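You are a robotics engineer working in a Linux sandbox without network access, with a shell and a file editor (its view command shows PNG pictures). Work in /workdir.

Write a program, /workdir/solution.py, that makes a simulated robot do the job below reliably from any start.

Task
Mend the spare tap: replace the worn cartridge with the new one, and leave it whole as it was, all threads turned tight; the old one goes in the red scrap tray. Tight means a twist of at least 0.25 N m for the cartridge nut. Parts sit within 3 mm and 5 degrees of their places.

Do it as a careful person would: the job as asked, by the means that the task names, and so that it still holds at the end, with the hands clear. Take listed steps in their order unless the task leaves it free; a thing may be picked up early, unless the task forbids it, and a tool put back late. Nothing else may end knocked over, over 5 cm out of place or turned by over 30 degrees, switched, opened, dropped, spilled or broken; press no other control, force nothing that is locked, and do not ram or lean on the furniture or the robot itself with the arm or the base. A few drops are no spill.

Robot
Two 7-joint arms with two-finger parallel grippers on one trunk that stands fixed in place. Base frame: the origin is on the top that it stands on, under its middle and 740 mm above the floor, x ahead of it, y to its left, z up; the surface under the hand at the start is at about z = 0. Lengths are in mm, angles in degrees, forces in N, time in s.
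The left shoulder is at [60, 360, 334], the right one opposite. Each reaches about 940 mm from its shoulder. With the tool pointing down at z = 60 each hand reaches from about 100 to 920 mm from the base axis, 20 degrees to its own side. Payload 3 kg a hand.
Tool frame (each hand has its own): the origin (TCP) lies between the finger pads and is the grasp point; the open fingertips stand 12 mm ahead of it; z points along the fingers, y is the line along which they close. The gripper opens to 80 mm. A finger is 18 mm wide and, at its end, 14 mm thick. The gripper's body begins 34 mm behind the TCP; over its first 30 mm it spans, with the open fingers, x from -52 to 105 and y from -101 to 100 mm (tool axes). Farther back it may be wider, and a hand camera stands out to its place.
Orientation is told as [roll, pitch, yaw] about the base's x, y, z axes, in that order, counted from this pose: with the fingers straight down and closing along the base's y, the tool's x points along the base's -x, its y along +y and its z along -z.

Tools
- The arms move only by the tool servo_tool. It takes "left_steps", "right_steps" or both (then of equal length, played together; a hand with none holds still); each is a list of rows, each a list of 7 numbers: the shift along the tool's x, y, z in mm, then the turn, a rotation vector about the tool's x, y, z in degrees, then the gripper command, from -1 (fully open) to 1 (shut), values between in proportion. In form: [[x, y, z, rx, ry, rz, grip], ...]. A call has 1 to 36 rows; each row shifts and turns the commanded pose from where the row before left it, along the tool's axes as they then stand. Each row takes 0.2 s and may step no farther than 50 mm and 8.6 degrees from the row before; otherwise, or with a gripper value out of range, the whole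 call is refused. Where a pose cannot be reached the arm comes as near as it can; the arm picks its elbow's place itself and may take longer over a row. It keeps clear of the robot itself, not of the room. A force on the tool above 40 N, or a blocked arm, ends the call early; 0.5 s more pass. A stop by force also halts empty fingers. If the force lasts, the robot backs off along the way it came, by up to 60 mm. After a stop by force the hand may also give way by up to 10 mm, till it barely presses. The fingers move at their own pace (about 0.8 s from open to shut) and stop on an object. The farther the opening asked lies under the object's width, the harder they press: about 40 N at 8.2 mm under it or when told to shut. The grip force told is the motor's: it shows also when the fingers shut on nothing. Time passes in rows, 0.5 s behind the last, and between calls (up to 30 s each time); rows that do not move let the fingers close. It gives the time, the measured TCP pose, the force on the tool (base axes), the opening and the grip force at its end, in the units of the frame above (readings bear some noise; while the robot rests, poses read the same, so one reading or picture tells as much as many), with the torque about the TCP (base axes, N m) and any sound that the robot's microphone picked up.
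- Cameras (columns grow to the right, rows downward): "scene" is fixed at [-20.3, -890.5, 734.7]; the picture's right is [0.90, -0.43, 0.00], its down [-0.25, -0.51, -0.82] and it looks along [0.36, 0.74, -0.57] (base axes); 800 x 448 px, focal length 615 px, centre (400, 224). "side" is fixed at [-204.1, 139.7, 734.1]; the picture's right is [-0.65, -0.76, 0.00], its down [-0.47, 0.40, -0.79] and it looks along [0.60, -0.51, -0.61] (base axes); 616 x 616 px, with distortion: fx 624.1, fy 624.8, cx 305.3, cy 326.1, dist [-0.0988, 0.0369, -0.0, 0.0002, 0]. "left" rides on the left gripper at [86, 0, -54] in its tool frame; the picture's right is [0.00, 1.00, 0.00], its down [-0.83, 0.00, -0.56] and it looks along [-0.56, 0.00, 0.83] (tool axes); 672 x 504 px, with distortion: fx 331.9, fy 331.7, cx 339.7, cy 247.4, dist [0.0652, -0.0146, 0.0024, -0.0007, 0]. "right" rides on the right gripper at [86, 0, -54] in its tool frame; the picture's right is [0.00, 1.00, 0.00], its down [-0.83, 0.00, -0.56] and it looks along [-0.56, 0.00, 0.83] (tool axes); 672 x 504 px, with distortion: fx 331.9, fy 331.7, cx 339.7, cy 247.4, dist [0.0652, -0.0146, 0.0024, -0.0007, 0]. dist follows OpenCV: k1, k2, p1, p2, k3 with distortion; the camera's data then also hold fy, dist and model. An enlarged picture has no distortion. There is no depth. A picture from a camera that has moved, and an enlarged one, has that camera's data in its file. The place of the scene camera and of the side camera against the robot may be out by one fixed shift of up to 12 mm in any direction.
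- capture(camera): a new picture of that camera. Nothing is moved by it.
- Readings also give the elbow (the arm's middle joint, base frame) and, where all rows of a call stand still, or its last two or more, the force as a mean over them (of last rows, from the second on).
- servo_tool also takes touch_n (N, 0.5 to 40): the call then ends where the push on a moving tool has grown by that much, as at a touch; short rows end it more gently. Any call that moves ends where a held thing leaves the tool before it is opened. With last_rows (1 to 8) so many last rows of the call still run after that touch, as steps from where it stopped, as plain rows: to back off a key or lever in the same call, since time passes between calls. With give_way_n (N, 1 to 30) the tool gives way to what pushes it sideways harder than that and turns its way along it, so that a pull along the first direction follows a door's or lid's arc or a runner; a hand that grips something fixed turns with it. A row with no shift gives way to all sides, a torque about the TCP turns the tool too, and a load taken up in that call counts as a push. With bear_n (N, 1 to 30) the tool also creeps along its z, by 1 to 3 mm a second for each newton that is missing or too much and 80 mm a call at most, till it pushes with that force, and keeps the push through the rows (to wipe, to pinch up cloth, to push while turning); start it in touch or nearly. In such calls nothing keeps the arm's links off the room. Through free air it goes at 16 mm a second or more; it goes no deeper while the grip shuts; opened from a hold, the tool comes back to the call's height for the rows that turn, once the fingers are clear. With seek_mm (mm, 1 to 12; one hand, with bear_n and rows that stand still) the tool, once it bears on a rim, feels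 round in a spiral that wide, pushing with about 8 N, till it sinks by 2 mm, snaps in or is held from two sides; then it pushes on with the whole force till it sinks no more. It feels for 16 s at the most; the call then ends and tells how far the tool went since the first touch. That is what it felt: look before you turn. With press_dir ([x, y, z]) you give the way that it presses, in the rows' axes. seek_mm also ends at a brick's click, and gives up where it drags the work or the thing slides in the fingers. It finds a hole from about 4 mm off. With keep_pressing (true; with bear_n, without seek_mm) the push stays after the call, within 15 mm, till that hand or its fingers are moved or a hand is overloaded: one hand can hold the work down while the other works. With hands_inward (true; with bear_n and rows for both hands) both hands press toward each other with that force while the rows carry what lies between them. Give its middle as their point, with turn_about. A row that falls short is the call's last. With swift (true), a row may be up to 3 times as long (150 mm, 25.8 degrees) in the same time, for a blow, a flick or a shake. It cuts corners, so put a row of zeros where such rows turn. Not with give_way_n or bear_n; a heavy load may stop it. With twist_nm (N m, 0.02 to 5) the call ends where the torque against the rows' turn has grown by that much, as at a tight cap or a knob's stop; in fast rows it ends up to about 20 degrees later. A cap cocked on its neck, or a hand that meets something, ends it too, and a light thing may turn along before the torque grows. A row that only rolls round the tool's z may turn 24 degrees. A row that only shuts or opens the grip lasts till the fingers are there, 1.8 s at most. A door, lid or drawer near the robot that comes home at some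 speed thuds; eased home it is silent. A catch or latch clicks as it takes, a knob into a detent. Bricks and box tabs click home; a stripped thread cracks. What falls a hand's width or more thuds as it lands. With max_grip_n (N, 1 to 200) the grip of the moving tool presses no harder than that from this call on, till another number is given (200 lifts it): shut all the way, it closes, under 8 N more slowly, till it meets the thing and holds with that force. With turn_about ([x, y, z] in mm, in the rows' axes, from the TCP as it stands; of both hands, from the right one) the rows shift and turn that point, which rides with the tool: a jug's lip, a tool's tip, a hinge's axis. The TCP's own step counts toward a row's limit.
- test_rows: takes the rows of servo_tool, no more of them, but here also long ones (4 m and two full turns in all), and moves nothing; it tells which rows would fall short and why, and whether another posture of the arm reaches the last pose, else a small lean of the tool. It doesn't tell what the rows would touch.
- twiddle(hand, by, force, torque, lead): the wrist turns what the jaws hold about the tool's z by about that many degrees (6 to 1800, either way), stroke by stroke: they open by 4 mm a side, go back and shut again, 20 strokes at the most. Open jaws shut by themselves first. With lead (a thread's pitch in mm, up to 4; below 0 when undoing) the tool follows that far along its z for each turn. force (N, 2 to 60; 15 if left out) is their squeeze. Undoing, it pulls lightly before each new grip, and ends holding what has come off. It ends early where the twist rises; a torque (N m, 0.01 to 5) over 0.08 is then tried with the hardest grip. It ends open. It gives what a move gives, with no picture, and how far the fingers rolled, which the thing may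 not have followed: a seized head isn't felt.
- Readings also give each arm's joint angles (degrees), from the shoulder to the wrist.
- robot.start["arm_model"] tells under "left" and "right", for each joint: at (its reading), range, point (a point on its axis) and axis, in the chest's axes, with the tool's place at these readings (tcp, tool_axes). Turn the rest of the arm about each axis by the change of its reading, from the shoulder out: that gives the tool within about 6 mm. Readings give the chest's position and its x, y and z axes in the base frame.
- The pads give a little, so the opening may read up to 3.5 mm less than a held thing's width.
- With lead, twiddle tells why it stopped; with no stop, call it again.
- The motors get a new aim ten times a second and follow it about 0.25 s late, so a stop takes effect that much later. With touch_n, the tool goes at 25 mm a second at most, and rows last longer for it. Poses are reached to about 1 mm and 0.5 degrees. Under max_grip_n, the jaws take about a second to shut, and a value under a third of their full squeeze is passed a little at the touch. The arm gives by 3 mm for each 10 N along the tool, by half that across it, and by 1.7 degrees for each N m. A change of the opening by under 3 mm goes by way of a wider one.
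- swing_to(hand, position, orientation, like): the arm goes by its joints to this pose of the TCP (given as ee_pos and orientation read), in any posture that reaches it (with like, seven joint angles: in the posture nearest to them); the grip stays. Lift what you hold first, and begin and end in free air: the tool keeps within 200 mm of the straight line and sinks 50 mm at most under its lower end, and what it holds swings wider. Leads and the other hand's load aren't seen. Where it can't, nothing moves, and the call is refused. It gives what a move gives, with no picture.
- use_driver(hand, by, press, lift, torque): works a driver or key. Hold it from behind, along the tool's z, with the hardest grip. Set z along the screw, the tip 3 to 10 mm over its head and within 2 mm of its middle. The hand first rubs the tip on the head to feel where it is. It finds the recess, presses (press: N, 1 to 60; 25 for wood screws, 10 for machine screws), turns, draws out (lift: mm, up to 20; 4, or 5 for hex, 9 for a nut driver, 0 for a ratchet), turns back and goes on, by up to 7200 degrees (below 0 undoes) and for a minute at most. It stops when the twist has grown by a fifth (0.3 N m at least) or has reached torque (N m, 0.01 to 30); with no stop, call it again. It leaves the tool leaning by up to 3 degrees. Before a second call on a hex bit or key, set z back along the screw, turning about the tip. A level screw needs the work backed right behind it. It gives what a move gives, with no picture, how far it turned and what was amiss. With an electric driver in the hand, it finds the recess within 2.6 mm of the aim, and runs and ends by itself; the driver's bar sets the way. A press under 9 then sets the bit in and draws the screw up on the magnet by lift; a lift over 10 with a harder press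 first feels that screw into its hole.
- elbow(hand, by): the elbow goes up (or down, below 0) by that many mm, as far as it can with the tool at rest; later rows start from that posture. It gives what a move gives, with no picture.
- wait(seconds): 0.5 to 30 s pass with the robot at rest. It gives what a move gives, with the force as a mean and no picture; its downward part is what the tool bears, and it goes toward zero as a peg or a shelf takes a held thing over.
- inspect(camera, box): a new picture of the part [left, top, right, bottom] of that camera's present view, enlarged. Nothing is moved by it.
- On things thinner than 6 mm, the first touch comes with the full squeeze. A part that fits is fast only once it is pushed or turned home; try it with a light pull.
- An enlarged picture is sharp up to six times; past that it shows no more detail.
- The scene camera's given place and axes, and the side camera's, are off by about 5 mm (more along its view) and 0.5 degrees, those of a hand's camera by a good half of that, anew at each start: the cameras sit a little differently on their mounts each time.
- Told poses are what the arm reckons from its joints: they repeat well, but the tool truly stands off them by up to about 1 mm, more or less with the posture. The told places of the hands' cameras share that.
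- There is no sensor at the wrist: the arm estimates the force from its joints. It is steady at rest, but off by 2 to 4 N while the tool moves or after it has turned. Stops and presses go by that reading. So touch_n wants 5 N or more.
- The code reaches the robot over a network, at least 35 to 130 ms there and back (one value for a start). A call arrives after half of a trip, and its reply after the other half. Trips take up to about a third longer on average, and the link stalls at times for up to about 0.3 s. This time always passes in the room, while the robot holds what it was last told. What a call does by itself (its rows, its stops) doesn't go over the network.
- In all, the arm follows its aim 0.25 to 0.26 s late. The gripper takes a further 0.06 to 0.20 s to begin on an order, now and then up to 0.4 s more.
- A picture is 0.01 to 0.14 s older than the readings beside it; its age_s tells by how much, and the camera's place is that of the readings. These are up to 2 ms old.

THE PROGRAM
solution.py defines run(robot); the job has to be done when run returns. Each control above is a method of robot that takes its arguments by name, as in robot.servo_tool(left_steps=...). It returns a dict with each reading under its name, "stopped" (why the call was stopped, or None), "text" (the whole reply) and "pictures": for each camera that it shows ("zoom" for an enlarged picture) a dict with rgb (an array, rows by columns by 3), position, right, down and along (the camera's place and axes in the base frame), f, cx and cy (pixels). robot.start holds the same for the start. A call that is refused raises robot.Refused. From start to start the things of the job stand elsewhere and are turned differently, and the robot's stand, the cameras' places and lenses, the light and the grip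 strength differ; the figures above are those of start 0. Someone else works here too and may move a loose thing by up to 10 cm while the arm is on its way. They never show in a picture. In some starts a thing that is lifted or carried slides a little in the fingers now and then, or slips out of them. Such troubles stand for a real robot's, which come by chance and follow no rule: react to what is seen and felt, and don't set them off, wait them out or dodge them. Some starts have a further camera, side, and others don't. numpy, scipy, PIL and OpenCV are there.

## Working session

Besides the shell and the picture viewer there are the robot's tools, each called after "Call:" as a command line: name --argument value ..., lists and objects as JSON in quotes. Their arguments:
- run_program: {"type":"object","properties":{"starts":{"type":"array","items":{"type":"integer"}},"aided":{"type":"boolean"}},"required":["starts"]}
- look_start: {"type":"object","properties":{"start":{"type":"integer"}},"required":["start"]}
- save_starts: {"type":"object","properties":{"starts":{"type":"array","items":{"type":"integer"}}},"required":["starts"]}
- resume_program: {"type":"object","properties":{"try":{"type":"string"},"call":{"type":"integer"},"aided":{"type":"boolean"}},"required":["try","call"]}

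Start 0 reads:
clock: 0.0
left_ee_pos: [476.9, -88.0, 397.0]
left_orientation: [0.0, 0.0, 0.1]
left_contact_force: [0.0, 0.0, 0.0]
left_ft_torque: [0.0, 0.0, 0.0]
left_width: 80.0
left_grasp_force: 0.1
left_joint angles: [43.9, 9.3, 3.4, 97.0, -0.6, 73.7, 47.4]
left_elbow: [152.1, 265.2, 632.9]
right_ee_pos: [404.9, -540.9, 366.4]
right_orientation: [0.0, 0.0, 0.1]
right_contact_force: [0.0, 0.0, 0.0]
right_ft_torque: [0.0, 0.0, 0.0]
right_width: 80.0
right_grasp_force: 0.1
right_joint angles: [-26.0, -29.5, -1.5, 142.9, -0.8, 66.7, -27.0]
right_elbow: [-15.9, -324.9, 650.1]
chest position: [-0.1, -0.2, 333.9]
chest axes: [[1.0, 0.0004, 0.0], [-0.0004, 1.0, 0.0], [0.0, 0.0, 1.0]]
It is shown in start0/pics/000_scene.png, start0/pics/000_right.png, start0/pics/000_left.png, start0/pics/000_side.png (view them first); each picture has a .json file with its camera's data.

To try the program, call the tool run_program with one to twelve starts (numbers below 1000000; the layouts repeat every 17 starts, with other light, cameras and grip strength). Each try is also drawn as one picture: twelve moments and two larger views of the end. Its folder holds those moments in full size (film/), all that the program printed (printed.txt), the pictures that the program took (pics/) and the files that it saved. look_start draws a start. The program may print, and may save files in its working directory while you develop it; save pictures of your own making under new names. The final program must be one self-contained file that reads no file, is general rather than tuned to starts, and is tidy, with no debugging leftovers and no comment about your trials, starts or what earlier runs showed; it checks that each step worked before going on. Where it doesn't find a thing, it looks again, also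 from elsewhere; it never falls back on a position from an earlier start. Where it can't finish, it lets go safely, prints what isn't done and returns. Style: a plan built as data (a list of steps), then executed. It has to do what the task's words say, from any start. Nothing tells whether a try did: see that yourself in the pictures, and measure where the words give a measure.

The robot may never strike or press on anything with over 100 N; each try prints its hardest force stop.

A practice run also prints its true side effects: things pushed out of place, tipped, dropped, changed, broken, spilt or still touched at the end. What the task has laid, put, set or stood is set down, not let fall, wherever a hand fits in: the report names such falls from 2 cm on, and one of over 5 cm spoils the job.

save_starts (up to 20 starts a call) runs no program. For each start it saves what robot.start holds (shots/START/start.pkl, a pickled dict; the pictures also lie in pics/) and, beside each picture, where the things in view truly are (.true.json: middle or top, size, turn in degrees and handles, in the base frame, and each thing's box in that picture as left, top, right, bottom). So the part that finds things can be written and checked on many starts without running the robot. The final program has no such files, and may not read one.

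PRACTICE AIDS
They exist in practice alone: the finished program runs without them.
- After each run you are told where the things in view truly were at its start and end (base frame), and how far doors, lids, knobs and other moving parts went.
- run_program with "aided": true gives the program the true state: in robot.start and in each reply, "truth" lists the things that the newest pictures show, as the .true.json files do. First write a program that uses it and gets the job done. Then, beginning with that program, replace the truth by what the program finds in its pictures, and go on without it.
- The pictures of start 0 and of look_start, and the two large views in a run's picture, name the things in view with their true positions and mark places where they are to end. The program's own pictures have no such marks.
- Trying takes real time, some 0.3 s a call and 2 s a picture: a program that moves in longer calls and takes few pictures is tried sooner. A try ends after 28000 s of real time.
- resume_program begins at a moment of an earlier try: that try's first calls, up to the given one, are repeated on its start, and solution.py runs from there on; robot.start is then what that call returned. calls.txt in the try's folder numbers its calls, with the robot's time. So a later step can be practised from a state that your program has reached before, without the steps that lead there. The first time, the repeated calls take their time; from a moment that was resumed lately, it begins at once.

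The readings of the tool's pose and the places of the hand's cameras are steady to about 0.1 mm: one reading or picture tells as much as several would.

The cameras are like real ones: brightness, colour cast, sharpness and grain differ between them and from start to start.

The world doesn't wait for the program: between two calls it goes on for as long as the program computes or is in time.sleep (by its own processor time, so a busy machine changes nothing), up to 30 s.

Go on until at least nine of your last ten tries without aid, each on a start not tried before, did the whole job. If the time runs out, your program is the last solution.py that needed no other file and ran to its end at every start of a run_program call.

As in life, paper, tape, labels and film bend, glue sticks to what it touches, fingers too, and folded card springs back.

```bash
cd /workdir; ls -laR . | head -60; cat start0/pics/*.json; nproc; free -g; python3 -c "import cv2, scipy, numpy; print(cv2.__version__, scipy.__version__, numpy.__version__)"
```

```text
.:
total 16
drwxr-xr-x  4 agent agent 4096 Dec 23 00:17 .
drwxr-xr-x 22 root  root  4096 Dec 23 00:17 ..
drwxr-xr-x  2 agent agent 4096 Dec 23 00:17 pics
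drwxr-xr-x  3 agent agent 4096 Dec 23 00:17 start0

./pics:
total 8
drwxr-xr-x 2 agent agent 4096 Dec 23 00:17 .
drwxr-xr-x 4 agent agent 4096 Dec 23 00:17 ..

./start0:
total 12
drwxr-xr-x 3 agent agent 4096 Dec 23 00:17 .
drwxr-xr-x 4 agent agent 4096 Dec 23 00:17 ..
drwxr-xr-x 2 agent agent 4096 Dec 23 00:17 pics

./start0/pics:
total 1812
drwxr-xr-x 2 agent agent   4096 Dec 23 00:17 .
drwxr-xr-x 3 agent agent   4096 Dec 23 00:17 ..
-rw-r--r-- 1 agent agent    272 Jan  1  1970 000_left.json
-rw-r--r-- 1 agent agent 455120 Jan  1  1970 000_left.png
-rw-r--r-- 1 agent agent    271 Jan  1  1970 000_right.json
-rw-r--r-- 1 agent agent 404802 Jan  1  1970 000_right.png
-rw-r--r-- 1 agent agent    195 Jan  1  1970 000_scene.json
-rw-r--r-- 1 agent agent 450442 Jan  1  1970 000_scene.png
-rw-r--r-- 1 agent agent    271 Jan  1  1970 000_side.json
-rw-r--r-- 1 agent agent 513765 Jan  1  1970 000_side.png
{"position": [391.1, -87.2, 451.4], "right": [-0.0005, 1.0, -0.0008], "down": [0.8261, 0.0009, 0.5636], "along": [0.5636, -0.0004, -0.8261], "f": 331.9, "cx": 339.7, "cy": 247.4, "fy": 331.7, "dist": [0.0652, -0.0146, 0.0024, -0.0007, 0], "model": "radial", "age_s": 0.02}{"position": [318.2, -540.1, 420.2], "right": [-0.0009, 1.0, -0.0015], "down": [0.826, 0.0016, 0.5636], "along": [0.5636, -0.0008, -0.826], "f": 331.9, "cx": 339.7, "cy": 247.4, "fy": 331.7, "dist": [0.0652, -0.0146, 0.0024, -0.0007, 0], "model": "radial", "age_s": 0.02}{"position": [-20.3, -890.5, 734.7], "right": [0.9005, -0.4349, 0.0], "down": [-0.2477, -0.513, -0.8219], "along": [0.3574, 0.7401, -0.5697], "f": 615.4, "cx": 400.0, "cy": 224.0, "age_s": 0.036}{"position": [-204.1, 139.7, 734.1], "right": [-0.6515, -0.7586, 0.0], "down": [-0.4652, 0.3995, -0.79], "along": [0.5993, -0.5147, -0.6132], "f": 624.1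, "cx": 305.3, "cy": 326.1, "fy": 624.8, "dist": [-0.0988, 0.0369, -0.0, 0.0002, 0], "model": "radial", "age_s": 0.071}2
               total        used        free      shared  buff/cache   available
Mem:               3           0           3           0           0           3
Swap:              0           0           0
4.12.0 1.16.1 2.3.5
```

View /workdir/start0/pics/000_scene.png

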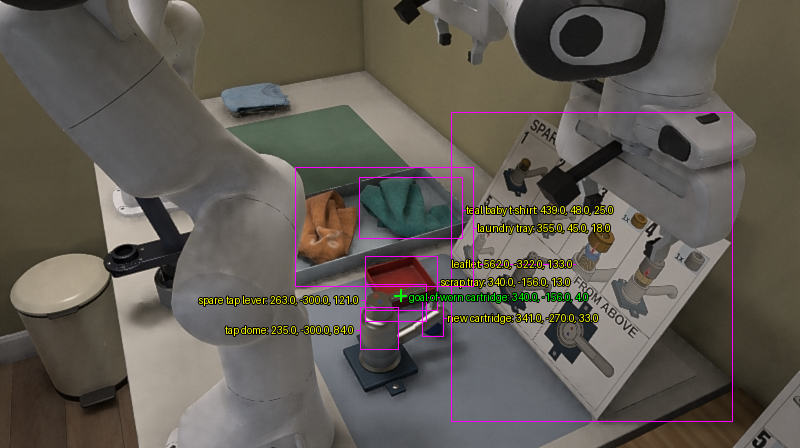

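View /workdir/start0/pics/000_right.png

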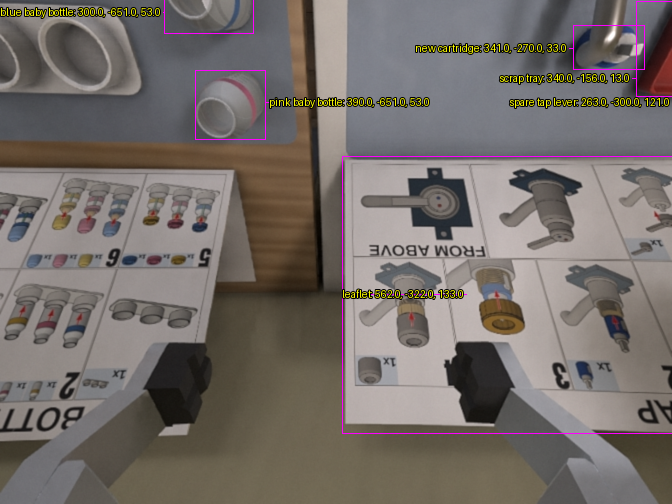

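View /workdir/start0/pics/000_left.png

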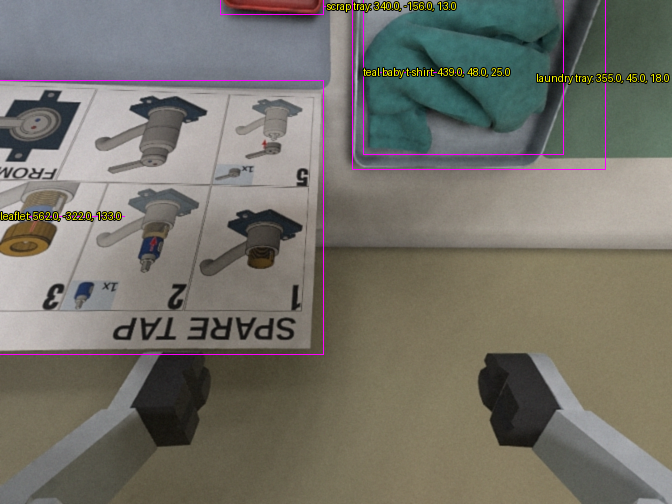

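View /workdir/start0/pics/000_side.png

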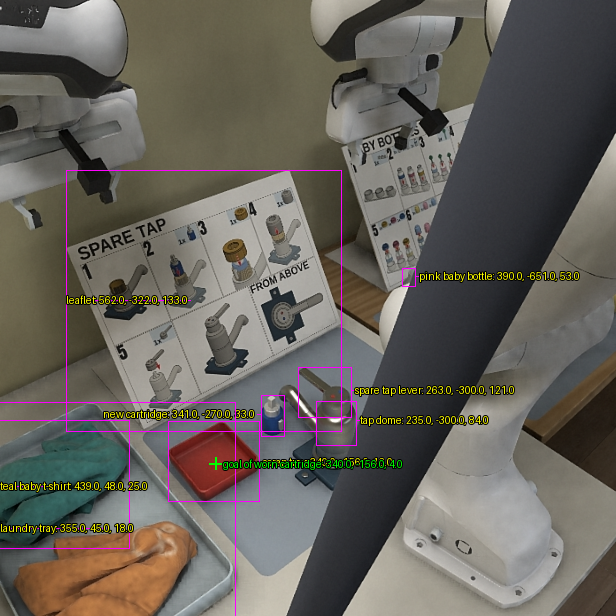

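Call:
save_starts --starts '[0,1,2,3,4,5,6,7,8,9,10,11,12,13,14,15,16]'

```text
shots/0: start.pkl, pics/000_scene.true.json, pics/000_right.true.json, pics/000_left.true.json, pics/000_side.true.json
shots/1: start.pkl, pics/000_scene.true.json, pics/000_right.true.json, pics/000_left.true.json, pics/000_side.true.json
shots/2: start.pkl, pics/000_scene.true.json, pics/000_right.true.json, pics/000_left.true.json, pics/000_side.true.json
shots/3: start.pkl, pics/000_scene.true.json, pics/000_right.true.json, pics/000_left.true.json, pics/000_side.true.json
shots/4: start.pkl, pics/000_scene.true.json, pics/000_right.true.json, pics/000_left.true.json, pics/000_side.true.json
shots/5: start.pkl, pics/000_scene.true.json, pics/000_right.true.json, pics/000_left.true.json, pics/000_side.true.json
shots/6: start.pkl, pics/000_scene.true.json, pics/000_right.true.json, pics/000_left.true.json, pics/000_side.true.json
shots/7: start.pkl, pics/000_scene.true.json, pics/000_right.true.json, pics/000_left.true.json, pics/000_side.true.json
shots/8: start.pkl, pics/000_scene.true.json, pics/000_right.true.json, pics/000_left.true.json, pics/000_side.true.json
shots/9: start.pkl, pics/000_scene.true.json, pics/000_right.true.json, pics/000_left.true.json, pics/000_side.true.json
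shots/10: start.pkl, pics/000_scene.true.json, pics/000_right.true.json, pics/000_left.true.json, pics/000_side.true.json
shots/11: start.pkl, pics/000_scene.true.json, pics/000_right.true.json, pics/000_left.true.json, pics/000_side.true.json
shots/12: start.pkl, pics/000_scene.true.json, pics/000_right.true.json, pics/000_left.true.json, pics/000_side.true.json
shots/13: start.pkl, pics/000_scene.true.json, pics/000_right.true.json, pics/000_left.true.json, pics/000_side.true.json
shots/14: start.pkl, pics/000_scene.true.json, pics/000_right.true.json, pics/000_left.true.json, pics/000_side.true.json
shots/15: start.pkl, pics/000_scene.true.json, pics/000_right.true.json, pics/000_left.true.json, pics/000_side.true.json
shots/16: start.pkl, pics/000_scene.true.json, pics/000_right.true.json, pics/000_left.true.json, pics/000_side.true.json
```

```bash
cd /workdir; ls shots/0 shots/0/pics; cat shots/0/pics/000_scene.true.json; echo; python3 -c "
import pickle
d=pickle.load(open('shots/0/start.pkl','rb'))
for k,v in d.items():
    if k=='pictures':
        for c,p in v.items(): print(c,{a:(b.shape if hasattr(b,'shape') and b.ndim==3 else b) for a,b in p.items()})
    else: print(k,repr(v))
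"
```

```text
shots/0:
pics
start.pkl

shots/0/pics:
000_left.json
000_left.png
000_left.true.json
000_right.json
000_right.png
000_right.true.json
000_scene.json
000_scene.png
000_scene.true.json
000_side.json
000_side.png
000_side.true.json
{"time_s": 0.0, "things": [{"name": "new cartridge", "centre": [341.0, -270.0, 33.0], "size": [35.0, 38.0, 66.0], "yaw": -85.0, "tilt": 0, "foot_top_z": [0.0, 66.0], "box": [422, 297, 443, 336]}, {"name": "tap dome", "centre": [235.0, -300.0, 84.0], "size": [55.0, 55.0, 44.0], "yaw": -90.0, "tilt": 0, "foot_top_z": [62.0, 106.0], "box": [360, 307, 398, 349]}, {"name": "spare tap lever", "centre": [263.0, -300.0, 121.0], "size": [38.0, 93.0, 25.0], "yaw": -90.0, "tilt": 0, "foot_top_z": [108.0, 133.0], "box": [365, 284, 426, 321]}, {"name": "red scrap tray", "top": [340.0, -156.0, 4.0], "size": [90.0, 90.0], "yaw": 88.0}, {"name": "pink baby bottle", "centre": [390.0, -651.0, 53.0], "size": [52.0, 52.0, 105.0], "yaw": -105.0, "tilt": 0, "foot_top_z": [0.0, 105.0]}, {"name": "blue baby bottle", "centre": [300.0, -651.0, 53.0], "size": [52.0, 52.0, 105.0], "yaw": -80.0, "tilt": 0, "foot_top_z": [0.0, 105.0]}, {"name": "leaflet", "centre": [562.0, -322.0, 133.0], "size": [420.0, 193.0, 265.0], "yaw": -91.0, "tilt": 0, "foot_top_z": [0.0, 265.0], "box": [451, 112, 732, 421]}, {"name": "teal baby t-shirt", "centre": [439.0, 48.0, 25.0], "corners": [[375.0, 114.0, 20.0], [415.0, -55.0, 21.0], [531.0, -51.0, 8.0], [482.0, 156.0, 15.0]], "top_z": 64.0, "own_corners": [[490.0, 108.0, 6.0], [484.0, 83.0, 5.0], [523.0, 30.0, 9.0], [423.0, 86.0, 10.0]], "lies_open": 0.29, "neck": [391.0, 42.0, 9.0], "box": [359, 177, 462, 238]}, {"name": "scrap tray", "centre": [340.0, -156.0, 13.0], "size": [100.0, 100.0, 25.0], "yaw": -92.0, "tilt": 0, "foot_top_z":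 [0.0, 25.0], "box": [365, 256, 437, 310]}, {"name": "laundry tray", "centre": [355.0, 45.0, 18.0], "size": [235.0, 390.0, 35.0], "yaw": -90.0, "tilt": 0, "foot_top_z": [0.0, 35.0], "box": [295, 167, 473, 286]}]}
stopped None
text 'clock: 0.0\nleft_ee_pos: [476.9, -88.0, 397.0]\nleft_orientation: [0.0, 0.0, 0.1]\nleft_contact_force: [0.0, 0.0, 0.0]\nleft_ft_torque: [0.0, 0.0, 0.0]\nleft_width: 80.0\nleft_grasp_force: 0.1\nleft_joint angles: [43.9, 9.3, 3.4, 97.0, -0.6, 73.7, 47.4]\nleft_elbow: [152.1, 265.2, 632.9]\nright_ee_pos: [404.9, -540.9, 366.4]\nright_orientation: [0.0, 0.0, 0.1]\nright_contact_force: [0.0, 0.0, 0.0]\nright_ft_torque: [0.0, 0.0, 0.0]\nright_width: 80.0\nright_grasp_force: 0.1\nright_joint angles: [-26.0, -29.5, -1.5, 142.9, -0.8, 66.7, -27.0]\nright_elbow: [-15.9, -324.9, 650.1]\nchest position: [-0.1, -0.2, 333.9]\nchest axes: [[1.0, 0.0004, 0.0], [-0.0004, 1.0, 0.0], [0.0, 0.0, 1.0]]'
clock 0.0
left_ee_pos [476.9, -88.0, 397.0]
left_orientation [0.0, 0.0, 0.1]
left_contact_force [0.0, 0.0, 0.0]
left_ft_torque [0.0, 0.0, 0.0]
left_width 80.0
left_grasp_force 0.1
left_joint angles [43.9, 9.3, 3.4, 97.0, -0.6, 73.7, 47.4]
left_elbow [152.1, 265.2, 632.9]
right_ee_pos [404.9, -540.9, 366.4]
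right_orientation [0.0, 0.0, 0.1]
right_contact_force [0.0, 0.0, 0.0]
right_ft_torque [0.0, 0.0, 0.0]
right_width 80.0
right_grasp_force 0.1
right_joint angles [-26.0, -29.5, -1.5, 142.9, -0.8, 66.7, -27.0]
right_elbow [-15.9, -324.9, 650.1]
chest position [-0.1, -0.2, 333.9]
chest axes [[1.0, 0.0004, 0.0], [-0.0004, 1.0, 0.0], [0.0, 0.0, 1.0]]
scene {'position': array([ -20.3, -890.5,  734.7]), 'right': array([ 0.9005, -0.4349,  0.    ]), 'down': array([-0.2477, -0.513 , -0.8219]), 'along': array([ 0.3574,  0.7401, -0.5697]), 'f': 615.4, 'cx': 400.0, 'cy': 224.0, 'age_s': 0.036, 'rgb': (448, 800, 3)}
right {'position': array([ 318.2, -540.1,  420.2]), 'right': array([-9.0e-04,  1.0e+00, -1.5e-03]), 'down': array([0.826 , 0.0016, 0.5636]), 'along': array([ 5.636e-01, -8.000e-04, -8.260e-01]), 'f': 331.9, 'cx': 339.7, 'cy': 247.4, 'fy': 331.7, 'dist': array([ 0.0652, -0.0146,  0.0024, -0.0007,  0.    ]), 'model': 'radial', 'age_s': 0.02, 'rgb': (504, 672, 3)}
left {'position': array([391.1, -87.2, 451.4]), 'right': array([-5.e-04,  1.e+00, -8.e-04]), 'down': array([0.8261, 0.0009, 0.5636]), 'along': array([ 5.636e-01, -4.000e-04, -8.261e-01]), 'f': 331.9, 'cx': 339.7, 'cy': 247.4, 'fy': 331.7, 'dist': array([ 0.0652, -0.0146,  0.0024, -0.0007,  0.    ]), 'model': 'radial', 'age_s': 0.02, 'rgb': (504, 672, 3)}
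side {'position': array([-204.1,  139.7,  734.1]), 'right': array([-0.6515, -0.7586,  0.    ]), 'down': array([-0.4652,  0.3995, -0.79  ]), 'along': array([ 0.5993, -0.5147, -0.6132]), 'f': 624.1, 'cx': 305.3, 'cy': 326.1, 'fy': 624.8, 'dist': array([-0.0988,  0.0369, -0.    ,  0.0002,  0.    ]), 'model': 'radial', 'age_s': 0.071, 'rgb': (616, 616, 3)}
arm_model {'left': {'at': [43.89, 9.31, 3.42, 96.99, -0.55, 73.73, 47.45], 'range': [[-164.0, 164.0], [-99.0, 99.0], [-164.0, 164.0], [6.0, 174.0], [-164.0, 164.0], [-33.0, 179.0], [-209.0, 119.0]], 'point': [[60.0, 360.0, 0.0], [60.0, 360.0, 0.0], [96.9, 324.6, 311.9], [152.0, 264.7, 298.5], [417.7, -23.2, 270.1], [417.7, -23.2, 270.1], [477.1, -88.0, 163.0]], 'axis': [[0.0, 0.0, -1.0], [0.6932, 0.7207, 0.0], [-0.1166, 0.1122, -0.9868], [0.7344, 0.6786, -0.0097], [-0.6494, 0.7068, 0.2804], [0.7363, 0.6767, -0.0004], [0.0005, 0.0001, 1.0]], 'slides': [False, False, False, False, False, False, False], 'tcp': [477.1, -88.0, 63.0], 'tool_axes': [[-1.0, -0.0005, 0.0005], [-0.0005, 1.0, -0.0001], [-0.0005, -0.0001, -1.0]]}, 'right': {'at': [-26.01, -29.54, -1.48, 142.85, -0.84, 66.67, -27.04], 'range': [[-164.0, 164.0], [-99.0, 99.0], [-164.0, 164.0], [6.0, 174.0], [-164.0, 164.0], [-33.0, 179.0], [-209.0, 119.0]], 'point': [[60.0, -360.0, 0.0], [60.0, -360.0, 0.0], [-80.0, -291.7, 275.0], [-16.4, -325.1, 315.6], [326.4, -500.9, 239.3], [326.4, -500.9, 239.3], [404.8, -540.9, 132.4]], 'axis': [[0.0, 0.0, 1.0], [0.4385, 0.8987, 0.0], [-0.443, 0.2162, 0.87], [0.4586, 0.8885, 0.0128], [0.8183, -0.4167, -0.3959], [0.4535, 0.8912, -0.0006], [-0.0002, -0.0006, -1.0]], 'slides': [False, False, False, False, False, False, False], 'tcp': [404.7, -541.0, 32.4], 'tool_axes': [[-1.0, -0.0013, 0.0002], [-0.0013, 1.0, -0.0006], [-0.0002, -0.0006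, -1.0]]}}
```

```bash
cd /workdir; python3 -c "
import pickle,json,glob
for s in range(17):
    d=pickle.load(open(f'shots/{s}/start.pkl','rb'))
    print('==',s,list(d['pictures']),d['left_ee_pos'],d['right_ee_pos'],d['right_orientation'],d['chest position'])
    seen={}
    for f in glob.glob(f'shots/{s}/pics/*.true.json'):
        t=json.load(open(f))
        t=t if isinstance(t,list) else t.get('things',t)
        for o in t:
            seen[o['name']]=o
    for n,o in sorted(seen.items()):
        if any(w in n for w in ['tap','cart','scrap','leaflet','nut']): print('  ',{k:v for k,v in o.items() if k!='box'})
"
```

```text
== 0 ['scene', 'right', 'left', 'side'] [476.9, -88.0, 397.0] [404.9, -540.9, 366.4] [0.0, 0.0, 0.1] [-0.1, -0.2, 333.9]
   {'name': 'leaflet', 'centre': [562.0, -322.0, 133.0], 'size': [420.0, 193.0, 265.0], 'yaw': -91.0, 'tilt': 0, 'foot_top_z': [0.0, 265.0]}
   {'name': 'new cartridge', 'centre': [341.0, -270.0, 33.0], 'size': [35.0, 38.0, 66.0], 'yaw': -85.0, 'tilt': 0, 'foot_top_z': [0.0, 66.0]}
   {'name': 'red scrap tray', 'top': [340.0, -156.0, 4.0], 'size': [90.0, 90.0], 'yaw': 88.0}
   {'name': 'scrap tray', 'centre': [340.0, -156.0, 13.0], 'size': [100.0, 100.0, 25.0], 'yaw': -92.0, 'tilt': 0, 'foot_top_z': [0.0, 25.0]}
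   {'name': 'spare tap lever', 'centre': [263.0, -300.0, 121.0], 'size': [38.0, 93.0, 25.0], 'yaw': -90.0, 'tilt': 0, 'foot_top_z': [108.0, 133.0]}
   {'name': 'tap dome', 'centre': [235.0, -300.0, 84.0], 'size': [55.0, 55.0, 44.0], 'yaw': -90.0, 'tilt': 0, 'foot_top_z': [62.0, 106.0]}
== 1 ['scene', 'right', 'left', 'side'] [547.8, -106.4, 384.1] [395.8, -549.8, 412.5] [-0.1, 0.0, 0.1] [0.1, 0.1, 333.9]
   {'name': 'leaflet', 'centre': [574.0, -786.0, 133.0], 'size': [420.0, 193.0, 265.0], 'yaw': -90.0, 'tilt': 0, 'foot_top_z': [0.0, 265.0]}
   {'name': 'new cartridge', 'centre': [255.0, -49.0, 33.0], 'size': [35.0, 38.0, 66.0], 'yaw': -4.0, 'tilt': 0, 'foot_top_z': [0.0, 66.0]}
   {'name': 'red scrap tray', 'top': [354.0, -112.0, 4.0], 'size': [90.0, 90.0], 'yaw': 164.0}
   {'name': 'scrap tray', 'centre': [354.0, -112.0, 13.0], 'size': [100.0, 100.0, 25.0], 'yaw': -16.0, 'tilt': 0, 'foot_top_z': [0.0, 25.0]}
   {'name': 'spare tap lever', 'centre': [263.0, -200.0, 121.0], 'size': [38.0, 93.0, 25.0], 'yaw': -90.0, 'tilt': 0, 'foot_top_z': [108.0, 133.0]}
   {'name': 'tap dome', 'centre': [235.0, -200.0, 84.0], 'size': [55.0, 55.0, 44.0], 'yaw': -90.0, 'tilt': 0, 'foot_top_z': [62.0, 106.0]}
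== 2 ['scene', 'right', 'left', 'side'] [612.4, -74.4, 326.6] [419.5, -499.6, 383.0] [0.0, 0.0, 0.0] [-0.1, 0.0, 334.0]
   {'name': 'leaflet', 'centre': [611.0, -219.0, 133.0], 'size': [420.0, 193.0, 265.0], 'yaw': -93.0, 'tilt': 0, 'foot_top_z': [0.0, 265.0]}
   {'name': 'new cartridge', 'centre': [390.0, -227.0, 33.0], 'size': [35.0, 38.0, 66.0], 'yaw': 108.0, 'tilt': 0, 'foot_top_z': [0.0, 66.0]}
   {'name': 'red scrap tray', 'top': [418.0, -59.0, 4.0], 'size': [90.0, 90.0], 'yaw': 108.0}
   {'name': 'scrap tray', 'centre': [418.0, -59.0, 13.0], 'size': [100.0, 100.0, 25.0], 'yaw': -72.0, 'tilt': 0, 'foot_top_z': [0.0, 25.0]}
   {'name': 'spare tap lever', 'centre': [313.0, -200.0, 121.0], 'size': [38.0, 93.0, 25.0], 'yaw': -90.0, 'tilt': 0, 'foot_top_z': [108.0, 133.0]}
   {'name': 'tap dome', 'centre': [285.0, -200.0, 84.0], 'size': [55.0, 55.0, 44.0], 'yaw': -90.0, 'tilt': 0, 'foot_top_z': [62.0, 106.0]}
== 3 ['scene', 'right', 'left', 'side'] [482.7, -45.9, 398.5] [406.0, -445.8, 366.8] [0.0, 0.0, 0.1] [-0.0, 0.1, 334.0]
   {'name': 'leaflet', 'centre': [592.0, -256.0, 133.0], 'size': [420.0, 193.0, 265.0], 'yaw': -88.0, 'tilt': 0, 'foot_top_z': [0.0, 265.0]}
   {'name': 'new cartridge', 'centre': [305.0, -112.0, 33.0], 'size': [35.0, 38.0, 66.0], 'yaw': -67.0, 'tilt': 0, 'foot_top_z': [0.0, 66.0]}
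   {'name': 'red scrap tray', 'top': [403.0, -178.0, 4.0], 'size': [90.0, 90.0], 'yaw': 95.0}
   {'name': 'scrap tray', 'centre': [403.0, -178.0, 13.0], 'size': [100.0, 100.0, 25.0], 'yaw': -85.0, 'tilt': 0, 'foot_top_z': [0.0, 25.0]}
   {'name': 'spare tap lever', 'centre': [313.0, -250.0, 121.0], 'size': [38.0, 93.0, 25.0], 'yaw': -90.0, 'tilt': 0, 'foot_top_z': [108.0, 133.0]}
   {'name': 'tap dome', 'centre': [285.0, -250.0, 84.0], 'size': [55.0, 55.0, 44.0], 'yaw': -90.0, 'tilt': 0, 'foot_top_z': [62.0, 106.0]}
== 4 ['scene', 'right', 'left', 'side'] [612.3, -31.2, 386.8] [380.0, -532.9, 314.7] [0.0, -0.1, 0.1] [0.1, -0.1, 333.9]
   {'name': 'leaflet', 'centre': [574.0, -786.0, 133.0], 'size': [420.0, 193.0, 265.0], 'yaw': -90.0, 'tilt': 0, 'foot_top_z': [0.0, 265.0]}
   {'name': 'new cartridge', 'centre': [308.0, -289.0, 33.0], 'size': [35.0, 38.0, 66.0], 'yaw': -57.0, 'tilt': 0, 'foot_top_z': [0.0, 66.0]}
   {'name': 'red scrap tray', 'top': [294.0, -78.0, 4.0], 'size': [90.0, 90.0], 'yaw': -171.0}
   {'name': 'spare tap lever', 'centre': [263.0, -200.0, 121.0], 'size': [38.0, 93.0, 25.0], 'yaw': -90.0, 'tilt': 0, 'foot_top_z': [108.0, 133.0]}
   {'name': 'tap dome', 'centre': [235.0, -200.0, 84.0], 'size': [55.0, 55.0, 44.0], 'yaw': -90.0, 'tilt': 0, 'foot_top_z': [62.0, 106.0]}
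== 5 ['scene', 'right', 'left', 'side'] [481.4, -58.6, 383.6] [342.7, -456.8, 325.5] [-0.1, 0.0, 0.1] [-0.2, 0.1, 334.0]
   {'name': 'leaflet', 'centre': [609.0, -220.0, 133.0], 'size': [420.0, 193.0, 265.0], 'yaw': -91.0, 'tilt': 0, 'foot_top_z': [0.0, 265.0]}
   {'name': 'new cartridge', 'centre': [161.0, -209.0, 33.0], 'size': [35.0, 38.0, 66.0], 'yaw': 78.0, 'tilt': 0, 'foot_top_z': [0.0, 66.0]}
   {'name': 'red scrap tray', 'top': [277.0, -62.0, 4.0], 'size': [90.0, 90.0], 'yaw': 52.0}
   {'name': 'scrap tray', 'centre': [277.0, -62.0, 13.0], 'size': [100.0, 100.0, 25.0], 'yaw': -128.0, 'tilt': 0, 'foot_top_z': [0.0, 25.0]}
   {'name': 'spare tap lever', 'centre': [313.0, -200.0, 121.0], 'size': [38.0, 93.0, 25.0], 'yaw': -90.0, 'tilt': 0, 'foot_top_z': [108.0, 133.0]}
   {'name': 'tap dome', 'centre': [285.0, -200.0, 84.0], 'size': [55.0, 55.0, 44.0], 'yaw': -90.0, 'tilt': 0, 'foot_top_z': [62.0, 106.0]}
== 6 ['scene', 'right', 'left', 'side'] [557.3, -51.1, 340.1] [344.1, -406.3, 366.9] [0.1, 0.1, 0.1] [0.1, -0.1, 334.0]
   {'name': 'leaflet', 'centre': [541.0, -223.0, 133.0], 'size': [420.0, 193.0, 265.0], 'yaw': -86.0, 'tilt': 0, 'foot_top_z': [0.0, 265.0]}
   {'name': 'new cartridge', 'centre': [148.0, -74.0, 33.0], 'size': [35.0, 38.0, 66.0], 'yaw': -3.0, 'tilt': 0, 'foot_top_z': [0.0, 66.0]}
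   {'name': 'red scrap tray', 'top': [285.0, -61.0, 4.0], 'size': [90.0, 90.0], 'yaw': -68.0}
   {'name': 'scrap tray', 'centre': [285.0, -61.0, 13.0], 'size': [100.0, 100.0, 25.0], 'yaw': 112.0, 'tilt': 0, 'foot_top_z': [0.0, 25.0]}
   {'name': 'spare tap lever', 'centre': [313.0, -200.0, 121.0], 'size': [38.0, 93.0, 25.0], 'yaw': -90.0, 'tilt': 0, 'foot_top_z': [108.0, 133.0]}
   {'name': 'tap dome', 'centre': [285.0, -200.0, 84.0], 'size': [55.0, 55.0, 44.0], 'yaw': -90.0, 'tilt': 0, 'foot_top_z': [62.0, 106.0]}
== 7 ['scene', 'right', 'left', 'side'] [547.2, -91.8, 400.7] [322.5, -424.8, 382.0] [0.0, 0.0, 0.1] [0.1, 0.1, 333.9]
   {'name': 'leaflet', 'centre': [609.0, -333.0, 133.0], 'size': [420.0, 193.0, 265.0], 'yaw': -88.0, 'tilt': 0, 'foot_top_z': [0.0, 265.0]}
   {'name': 'new cartridge', 'centre': [123.0, -158.0, 33.0], 'size': [35.0, 38.0, 66.0], 'yaw': -46.0, 'tilt': 0, 'foot_top_z': [0.0, 66.0]}
   {'name': 'red scrap tray', 'top': [368.0, -181.0, 4.0], 'size': [90.0, 90.0], 'yaw': 35.0}
   {'name': 'scrap tray', 'centre': [368.0, -181.0, 13.0], 'size': [100.0, 100.0, 25.0], 'yaw': -145.0, 'tilt': 0, 'foot_top_z': [0.0, 25.0]}
   {'name': 'spare tap lever', 'centre': [313.0, -300.0, 121.0], 'size': [38.0, 93.0, 25.0], 'yaw': -90.0, 'tilt': 0, 'foot_top_z': [108.0, 133.0]}
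   {'name': 'tap dome', 'centre': [285.0, -300.0, 84.0], 'size': [55.0, 55.0, 44.0], 'yaw': -90.0, 'tilt': 0, 'foot_top_z': [62.0, 106.0]}
== 8 ['scene', 'right', 'left', 'side'] [548.6, -27.8, 331.0] [457.3, -458.4, 376.9] [0.0, 0.0, 0.0] [-0.1, -0.2, 333.9]
   {'name': 'leaflet', 'centre': [597.0, -230.0, 133.0], 'size': [420.0, 193.0, 265.0], 'yaw': -92.0, 'tilt': 0, 'foot_top_z': [0.0, 265.0]}
   {'name': 'new cartridge', 'centre': [223.0, -35.0, 33.0], 'size': [35.0, 38.0, 66.0], 'yaw': 61.0, 'tilt': 0, 'foot_top_z': [0.0, 66.0]}
   {'name': 'red scrap tray', 'top': [393.0, -86.0, 4.0], 'size': [90.0, 90.0], 'yaw': -62.0}
   {'name': 'scrap tray', 'centre': [393.0, -86.0, 13.0], 'size': [100.0, 100.0, 25.0], 'yaw': 118.0, 'tilt': 0, 'foot_top_z': [0.0, 25.0]}
   {'name': 'spare tap lever', 'centre': [313.0, -200.0, 121.0], 'size': [38.0, 93.0, 25.0], 'yaw': -90.0, 'tilt': 0, 'foot_top_z': [108.0, 133.0]}
   {'name': 'tap dome', 'centre': [285.0, -200.0, 84.0], 'size': [55.0, 55.0, 44.0], 'yaw': -90.0, 'tilt': 0, 'foot_top_z': [62.0, 106.0]}
== 9 ['scene', 'right', 'left', 'side'] [481.6, -59.0, 360.5] [415.0, -530.9, 362.6] [0.1, -0.1, 0.0] [-0.1, 0.1, 334.1]
   {'name': 'leaflet', 'centre': [624.0, -786.0, 133.0], 'size': [420.0, 193.0, 265.0], 'yaw': -90.0, 'tilt': 0, 'foot_top_z': [0.0, 265.0]}
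   {'name': 'new cartridge', 'centre': [221.0, -102.0, 33.0], 'size': [35.0, 38.0, 66.0], 'yaw': -133.0, 'tilt': 0, 'foot_top_z': [0.0, 66.0]}
   {'name': 'red scrap tray', 'top': [373.0, -60.0, 4.0], 'size': [90.0, 90.0], 'yaw': 59.0}
   {'name': 'scrap tray', 'centre': [373.0, -60.0, 13.0], 'size': [100.0, 100.0, 25.0], 'yaw': -121.0, 'tilt': 0, 'foot_top_z': [0.0, 25.0]}
   {'name': 'spare tap lever', 'centre': [313.0, -200.0, 121.0], 'size': [38.0, 93.0, 25.0], 'yaw': -90.0, 'tilt': 0, 'foot_top_z': [108.0, 133.0]}
   {'name': 'tap dome', 'centre': [285.0, -200.0, 84.0], 'size': [55.0, 55.0, 44.0], 'yaw': -90.0, 'tilt': 0, 'foot_top_z': [62.0, 106.0]}
== 10 ['scene', 'right', 'left', 'side'] [614.8, -29.3, 387.0] [420.9, -472.4, 369.5] [0.0, 0.0, 0.1] [-0.1, -0.0, 334.1]
   {'name': 'leaflet', 'centre': [599.0, -323.0, 133.0], 'size': [420.0, 193.0, 265.0], 'yaw': -96.0, 'tilt': 0, 'foot_top_z': [0.0, 265.0]}
   {'name': 'new cartridge', 'centre': [186.0, -153.0, 33.0], 'size': [35.0, 38.0, 66.0], 'yaw': -166.0, 'tilt': 0, 'foot_top_z': [0.0, 66.0]}
   {'name': 'red scrap tray', 'top': [350.0, -161.0, 4.0], 'size': [90.0, 90.0], 'yaw': 117.0}
   {'name': 'spare tap lever', 'centre': [313.0, -300.0, 121.0], 'size': [38.0, 93.0, 25.0], 'yaw': -90.0, 'tilt': 0, 'foot_top_z': [108.0, 133.0]}
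   {'name': 'tap dome', 'centre': [285.0, -300.0, 84.0], 'size': [55.0, 55.0, 44.0], 'yaw': -90.0, 'tilt': 0, 'foot_top_z': [62.0, 106.0]}
== 11 ['scene', 'right', 'left', 'side'] [477.1, -88.1, 381.7] [452.1, -531.8, 414.2] [0.0, 0.0, 0.1] [0.1, 0.0, 334.0]
   {'name': 'leaflet', 'centre': [574.0, -786.0, 133.0], 'size': [420.0, 193.0, 265.0], 'yaw': -90.0, 'tilt': 0, 'foot_top_z': [0.0, 265.0]}
   {'name': 'new cartridge', 'centre': [114.0, -159.0, 33.0], 'size': [35.0, 38.0, 66.0], 'yaw': 123.0, 'tilt': 0, 'foot_top_z': [0.0, 66.0]}
   {'name': 'red scrap tray', 'top': [277.0, -49.0, 4.0], 'size': [90.0, 90.0], 'yaw': 97.0}
   {'name': 'scrap tray', 'centre': [277.0, -49.0, 13.0], 'size': [100.0, 100.0, 25.0], 'yaw': -83.0, 'tilt': 0, 'foot_top_z': [0.0, 25.0]}
   {'name': 'spare tap lever', 'centre': [263.0, -200.0, 121.0], 'size': [38.0, 93.0, 25.0], 'yaw': -90.0, 'tilt': 0, 'foot_top_z': [108.0, 133.0]}
   {'name': 'tap dome', 'centre': [235.0, -200.0, 84.0], 'size': [55.0, 55.0, 44.0], 'yaw': -90.0, 'tilt': 0, 'foot_top_z': [62.0, 106.0]}
== 12 ['scene', 'right', 'left', 'side'] [481.5, 59.3, 388.1] [490.7, -493.9, 310.4] [0.0, 0.0, 0.1] [0.1, -0.0, 334.0]
   {'name': 'leaflet', 'centre': [548.0, -171.0, 133.0], 'size': [420.0, 193.0, 265.0], 'yaw': -83.0, 'tilt': 0, 'foot_top_z': [0.0, 265.0]}
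   {'name': 'new cartridge', 'centre': [236.0, -22.0, 33.0], 'size': [35.0, 38.0, 66.0], 'yaw': 32.0, 'tilt': 0, 'foot_top_z': [0.0, 66.0]}
   {'name': 'red scrap tray', 'top': [340.0, -9.0, 4.0], 'size': [90.0, 90.0], 'yaw': 93.0}
   {'name': 'scrap tray', 'centre': [340.0, -9.0, 13.0], 'size': [100.0, 100.0, 25.0], 'yaw': -87.0, 'tilt': 0, 'foot_top_z': [0.0, 25.0]}
   {'name': 'spare tap lever', 'centre': [313.0, -150.0, 121.0], 'size': [38.0, 93.0, 25.0], 'yaw': -90.0, 'tilt': 0, 'foot_top_z': [108.0, 133.0]}
   {'name': 'tap dome', 'centre': [285.0, -150.0, 84.0], 'size': [55.0, 55.0, 44.0], 'yaw': -90.0, 'tilt': 0, 'foot_top_z': [62.0, 106.0]}
== 13 ['scene', 'right', 'left', 'side'] [484.7, -4.4, 396.6] [361.2, -538.7, 341.7] [0.2, 0.0, 0.0] [0.0, -0.0, 334.1]
   {'name': 'leaflet', 'centre': [524.0, -836.0, 133.0], 'size': [420.0, 193.0, 265.0], 'yaw': -90.0, 'tilt': 0, 'foot_top_z': [0.0, 265.0]}
   {'name': 'new cartridge', 'centre': [131.0, -156.0, 33.0], 'size': [35.0, 38.0, 66.0], 'yaw': -28.0, 'tilt': 0, 'foot_top_z': [0.0, 66.0]}
   {'name': 'red scrap tray', 'top': [244.0, -107.0, 4.0], 'size': [90.0, 90.0], 'yaw': 75.0}
   {'name': 'spare tap lever', 'centre': [213.0, -250.0, 121.0], 'size': [38.0, 93.0, 25.0], 'yaw': -90.0, 'tilt': 0, 'foot_top_z': [108.0, 133.0]}
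   {'name': 'tap dome', 'centre': [185.0, -250.0, 84.0], 'size': [55.0, 55.0, 44.0], 'yaw': -90.0, 'tilt': 0, 'foot_top_z': [62.0, 106.0]}
== 14 ['scene', 'right', 'left', 'side'] [484.3, -27.8, 356.6] [471.6, -518.0, 374.9] [0.0, -0.1, 0.0] [-0.1, 0.0, 333.9]
   {'name': 'leaflet', 'centre': [624.0, -786.0, 133.0], 'size': [420.0, 193.0, 265.0], 'yaw': -90.0, 'tilt': 0, 'foot_top_z': [0.0, 265.0]}
   {'name': 'new cartridge', 'centre': [228.0, -294.0, 33.0], 'size': [35.0, 38.0, 66.0], 'yaw': -90.0, 'tilt': 0, 'foot_top_z': [0.0, 66.0]}
   {'name': 'red scrap tray', 'top': [389.0, -123.0, 4.0], 'size': [90.0, 90.0], 'yaw': 98.0}
   {'name': 'scrap tray', 'centre': [389.0, -123.0, 13.0], 'size': [100.0, 100.0, 25.0], 'yaw': -82.0, 'tilt': 0, 'foot_top_z': [0.0, 25.0]}
   {'name': 'spare tap lever', 'centre': [313.0, -200.0, 121.0], 'size': [38.0, 93.0, 25.0], 'yaw': -90.0, 'tilt': 0, 'foot_top_z': [108.0, 133.0]}
   {'name': 'tap dome', 'centre': [285.0, -200.0, 84.0], 'size': [55.0, 55.0, 44.0], 'yaw': -90.0, 'tilt': 0, 'foot_top_z': [62.0, 106.0]}
== 15 ['scene', 'right', 'left', 'side'] [479.1, -77.8, 381.4] [454.4, -508.8, 343.8] [0.0, 0.0, 0.1] [-0.0, -0.0, 334.2]
   {'name': 'leaflet', 'centre': [574.0, -836.0, 133.0], 'size': [420.0, 193.0, 265.0], 'yaw': -90.0, 'tilt': 0, 'foot_top_z': [0.0, 265.0]}
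   {'name': 'new cartridge', 'centre': [87.0, -161.0, 33.0], 'size': [35.0, 38.0, 66.0], 'yaw': -161.0, 'tilt': 0, 'foot_top_z': [0.0, 66.0]}
   {'name': 'red scrap tray', 'top': [298.0, -115.0, 4.0], 'size': [90.0, 90.0], 'yaw': -108.0}
   {'name': 'scrap tray', 'centre': [298.0, -115.0, 13.0], 'size': [100.0, 100.0, 25.0], 'yaw': 72.0, 'tilt': 0, 'foot_top_z': [0.0, 25.0]}
   {'name': 'spare tap lever', 'centre': [263.0, -250.0, 121.0], 'size': [38.0, 93.0, 25.0], 'yaw': -90.0, 'tilt': 0, 'foot_top_z': [108.0, 133.0]}
   {'name': 'tap dome', 'centre': [235.0, -250.0, 84.0], 'size': [55.0, 55.0, 44.0], 'yaw': -90.0, 'tilt': 0, 'foot_top_z': [62.0, 106.0]}
== 16 ['scene', 'right', 'left', 'side'] [541.1, -31.6, 388.8] [414.8, -476.6, 385.2] [0.0, 0.0, 0.0] [-0.1, 0.1, 333.9]
   {'name': 'leaflet', 'centre': [504.0, -265.0, 133.0], 'size': [420.0, 193.0, 265.0], 'yaw': -90.0, 'tilt': 0, 'foot_top_z': [0.0, 265.0]}
   {'name': 'new cartridge', 'centre': [86.0, -229.0, 33.0], 'size': [35.0, 38.0, 66.0], 'yaw': 58.0, 'tilt': 0, 'foot_top_z': [0.0, 66.0]}
   {'name': 'red scrap tray', 'top': [284.0, -107.0, 4.0], 'size': [90.0, 90.0], 'yaw': 99.0}
   {'name': 'spare tap lever', 'centre': [213.0, -250.0, 121.0], 'size': [38.0, 93.0, 25.0], 'yaw': -90.0, 'tilt': 0, 'foot_top_z': [108.0, 133.0]}
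   {'name': 'tap dome', 'centre': [185.0, -250.0, 84.0], 'size': [55.0, 55.0, 44.0], 'yaw': -90.0, 'tilt': 0, 'foot_top_z': [62.0, 106.0]}
```

```bash
cd /workdir; mkdir -p my; python3 -c "
import pickle,cv2,numpy as np
for name,ss in (('a',range(0,6)),('b',range(6,12)),('c',range(11,17))):
    ims=[pickle.load(open(f'shots/{s}/start.pkl','rb'))['pictures']['scene']['rgb'][:,:,::-1].copy() for s in ss]
    for i,s in zip(ims,ss): cv2.putText(i,str(s),(10,30),0,1,(0,255,255),2)
    print([i.shape for i in ims])
    cv2.imwrite(f'my/scene_{name}.png',np.vstack([np.hstack(ims[i:i+2]) for i in (0,2,4)]))
for s in range(17):
    d=pickle.load(open(f'shots/{s}/start.pkl','rb'))
    p=d['pictures']
    print(s,p['scene']['position'],p['scene']['f'],p['side']['position'],p['side']['rgb'].shape,p['right']['f'],p['right']['rgb'].shape,np.round(p['right']['position']-d['right_ee_pos'],1),p['right']['along'])
"
```

```text
[(448, 800, 3), (448, 800, 3), (448, 800, 3), (448, 800, 3), (448, 800, 3), (448, 800, 3)]
[(448, 800, 3), (448, 800, 3), (448, 800, 3), (448, 800, 3), (448, 800, 3), (448, 800, 3)]
[(448, 800, 3), (448, 800, 3), (448, 800, 3), (448, 800, 3), (448, 800, 3), (448, 800, 3)]
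0 [ -20.3 -890.5  734.7] 615.4 [-204.1  139.7  734.1] (616, 616, 3) 331.9 (504, 672, 3) [-86.7   0.8  53.8] [ 5.636e-01 -8.000e-04 -8.260e-01]
1 [-62.  304.  659.2] 501.8 [533.5 644.9 850.2] (616, 616, 3) 331.9 (504, 672, 3) [-85.7   0.6  53.8] [ 5.626e-01 -7.000e-04 -8.267e-01]
2 [-56.9 317.  612.4] 542.5 [ -55.6 -823.8  607.1] (616, 616, 3) 331.9 (504, 672, 3) [-86.4   0.9  53.8] [ 5.632e-01 -5.000e-04 -8.262e-01]
3 [  83.7 -863.7  657.7] 615.4 [-40.3 321.3 657.1] (616, 616, 3) 331.9 (504, 672, 3) [-87.1   0.6  53.9] [ 0.5626  0.0019 -0.8267]
4 [-226.6  279.5 1163.6] 615.4 [  75.2 -777.9  893.1] (616, 616, 3) 331.9 (504, 672, 3) [-87.4   0.4  53.6] [ 5.625e-01 -6.000e-04 -8.268e-01]
5 [-93.9 168.1 863. ] 615.4 [-375.7  529.6 1456.6] (616, 616, 3) 331.9 (504, 672, 3) [-87.2  -0.9  54. ] [ 5.634e-01  3.000e-04 -8.263e-01]
6 [-282.2  320.9 1126.4] 615.4 [472.7 366.2 749.5] (616, 616, 3) 331.9 (504, 672, 3) [-86.9   1.   54.1] [ 0.5616  0.002  -0.8275]
7 [-166.4  306.1  720.6] 615.4 [-413.1  695.5 1336.1] (616, 616, 3) 331.9 (504, 672, 3) [-85.6  -0.3  53.5] [ 5.634e-01  3.000e-04 -8.262e-01]
8 [-425.8  507.5  780.5] 615.4 [ 96.5 207.4 871.7] (616, 616, 3) 331.9 (504, 672, 3) [-85.9  -1.2  53.8] [ 0.562   0.003  -0.8271]
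9 [-160.1  272.5 1159.7] 615.4 [ 166.4 -724.1  874.3] (616, 616, 3) 331.9 (504, 672, 3) [-85.   -0.5  53.6] [ 0.5642  0.0025 -0.8257]
10 [ 97.5 225.  926.5] 615.4 [ -13.4 -885.7  742.4] (616, 616, 3) 331.9 (504, 672, 3) [-86.9  -0.8  53.9] [ 0.563   0.0024 -0.8264]
11 [-121.3  343.8  764.4] 498.4 [-764.8  575.4 1237.4] (616, 616, 3) 331.9 (504, 672, 3) [-87.1  -0.7  53.8] [ 5.621e-01  8.000e-04 -8.271e-01]
12 [-358.7  484.8  970. ] 615.4 [290.7 427.7 753.2] (616, 616, 3) 331.9 (504, 672, 3) [-87.   -0.7  54. ] [ 5.605e-01  4.000e-04 -8.282e-01]
13 [-284.   292.7 1198.8] 615.4 [497.7 324.9 775.2] (616, 616, 3) 331.9 (504, 672, 3) [-87.4   0.8  53.7] [ 0.5618  0.0032 -0.8274]
14 [-99.6  58.1 858.1] 590.0 [ -79.8 -624.3  857.3] (616, 616, 3) 331.9 (504, 672, 3) [-87.2  -0.1  53.6] [ 0.5644  0.     -0.8255]
15 [-214.9  205.7  802.1] 561.0 [-446.3  506.5 1468.9] (616, 616, 3) 331.9 (504, 672, 3) [-86.2   0.7  53.9] [ 0.5623  0.0018 -0.827 ]
16 [-32.8 312.1 860.9] 581.9 [-590.2  554.9 1406.4] (616, 616, 3) 331.9 (504, 672, 3) [-85.3  -1.2  53.8] [ 5.629e-01 -8.000e-04 -8.265e-01]
```

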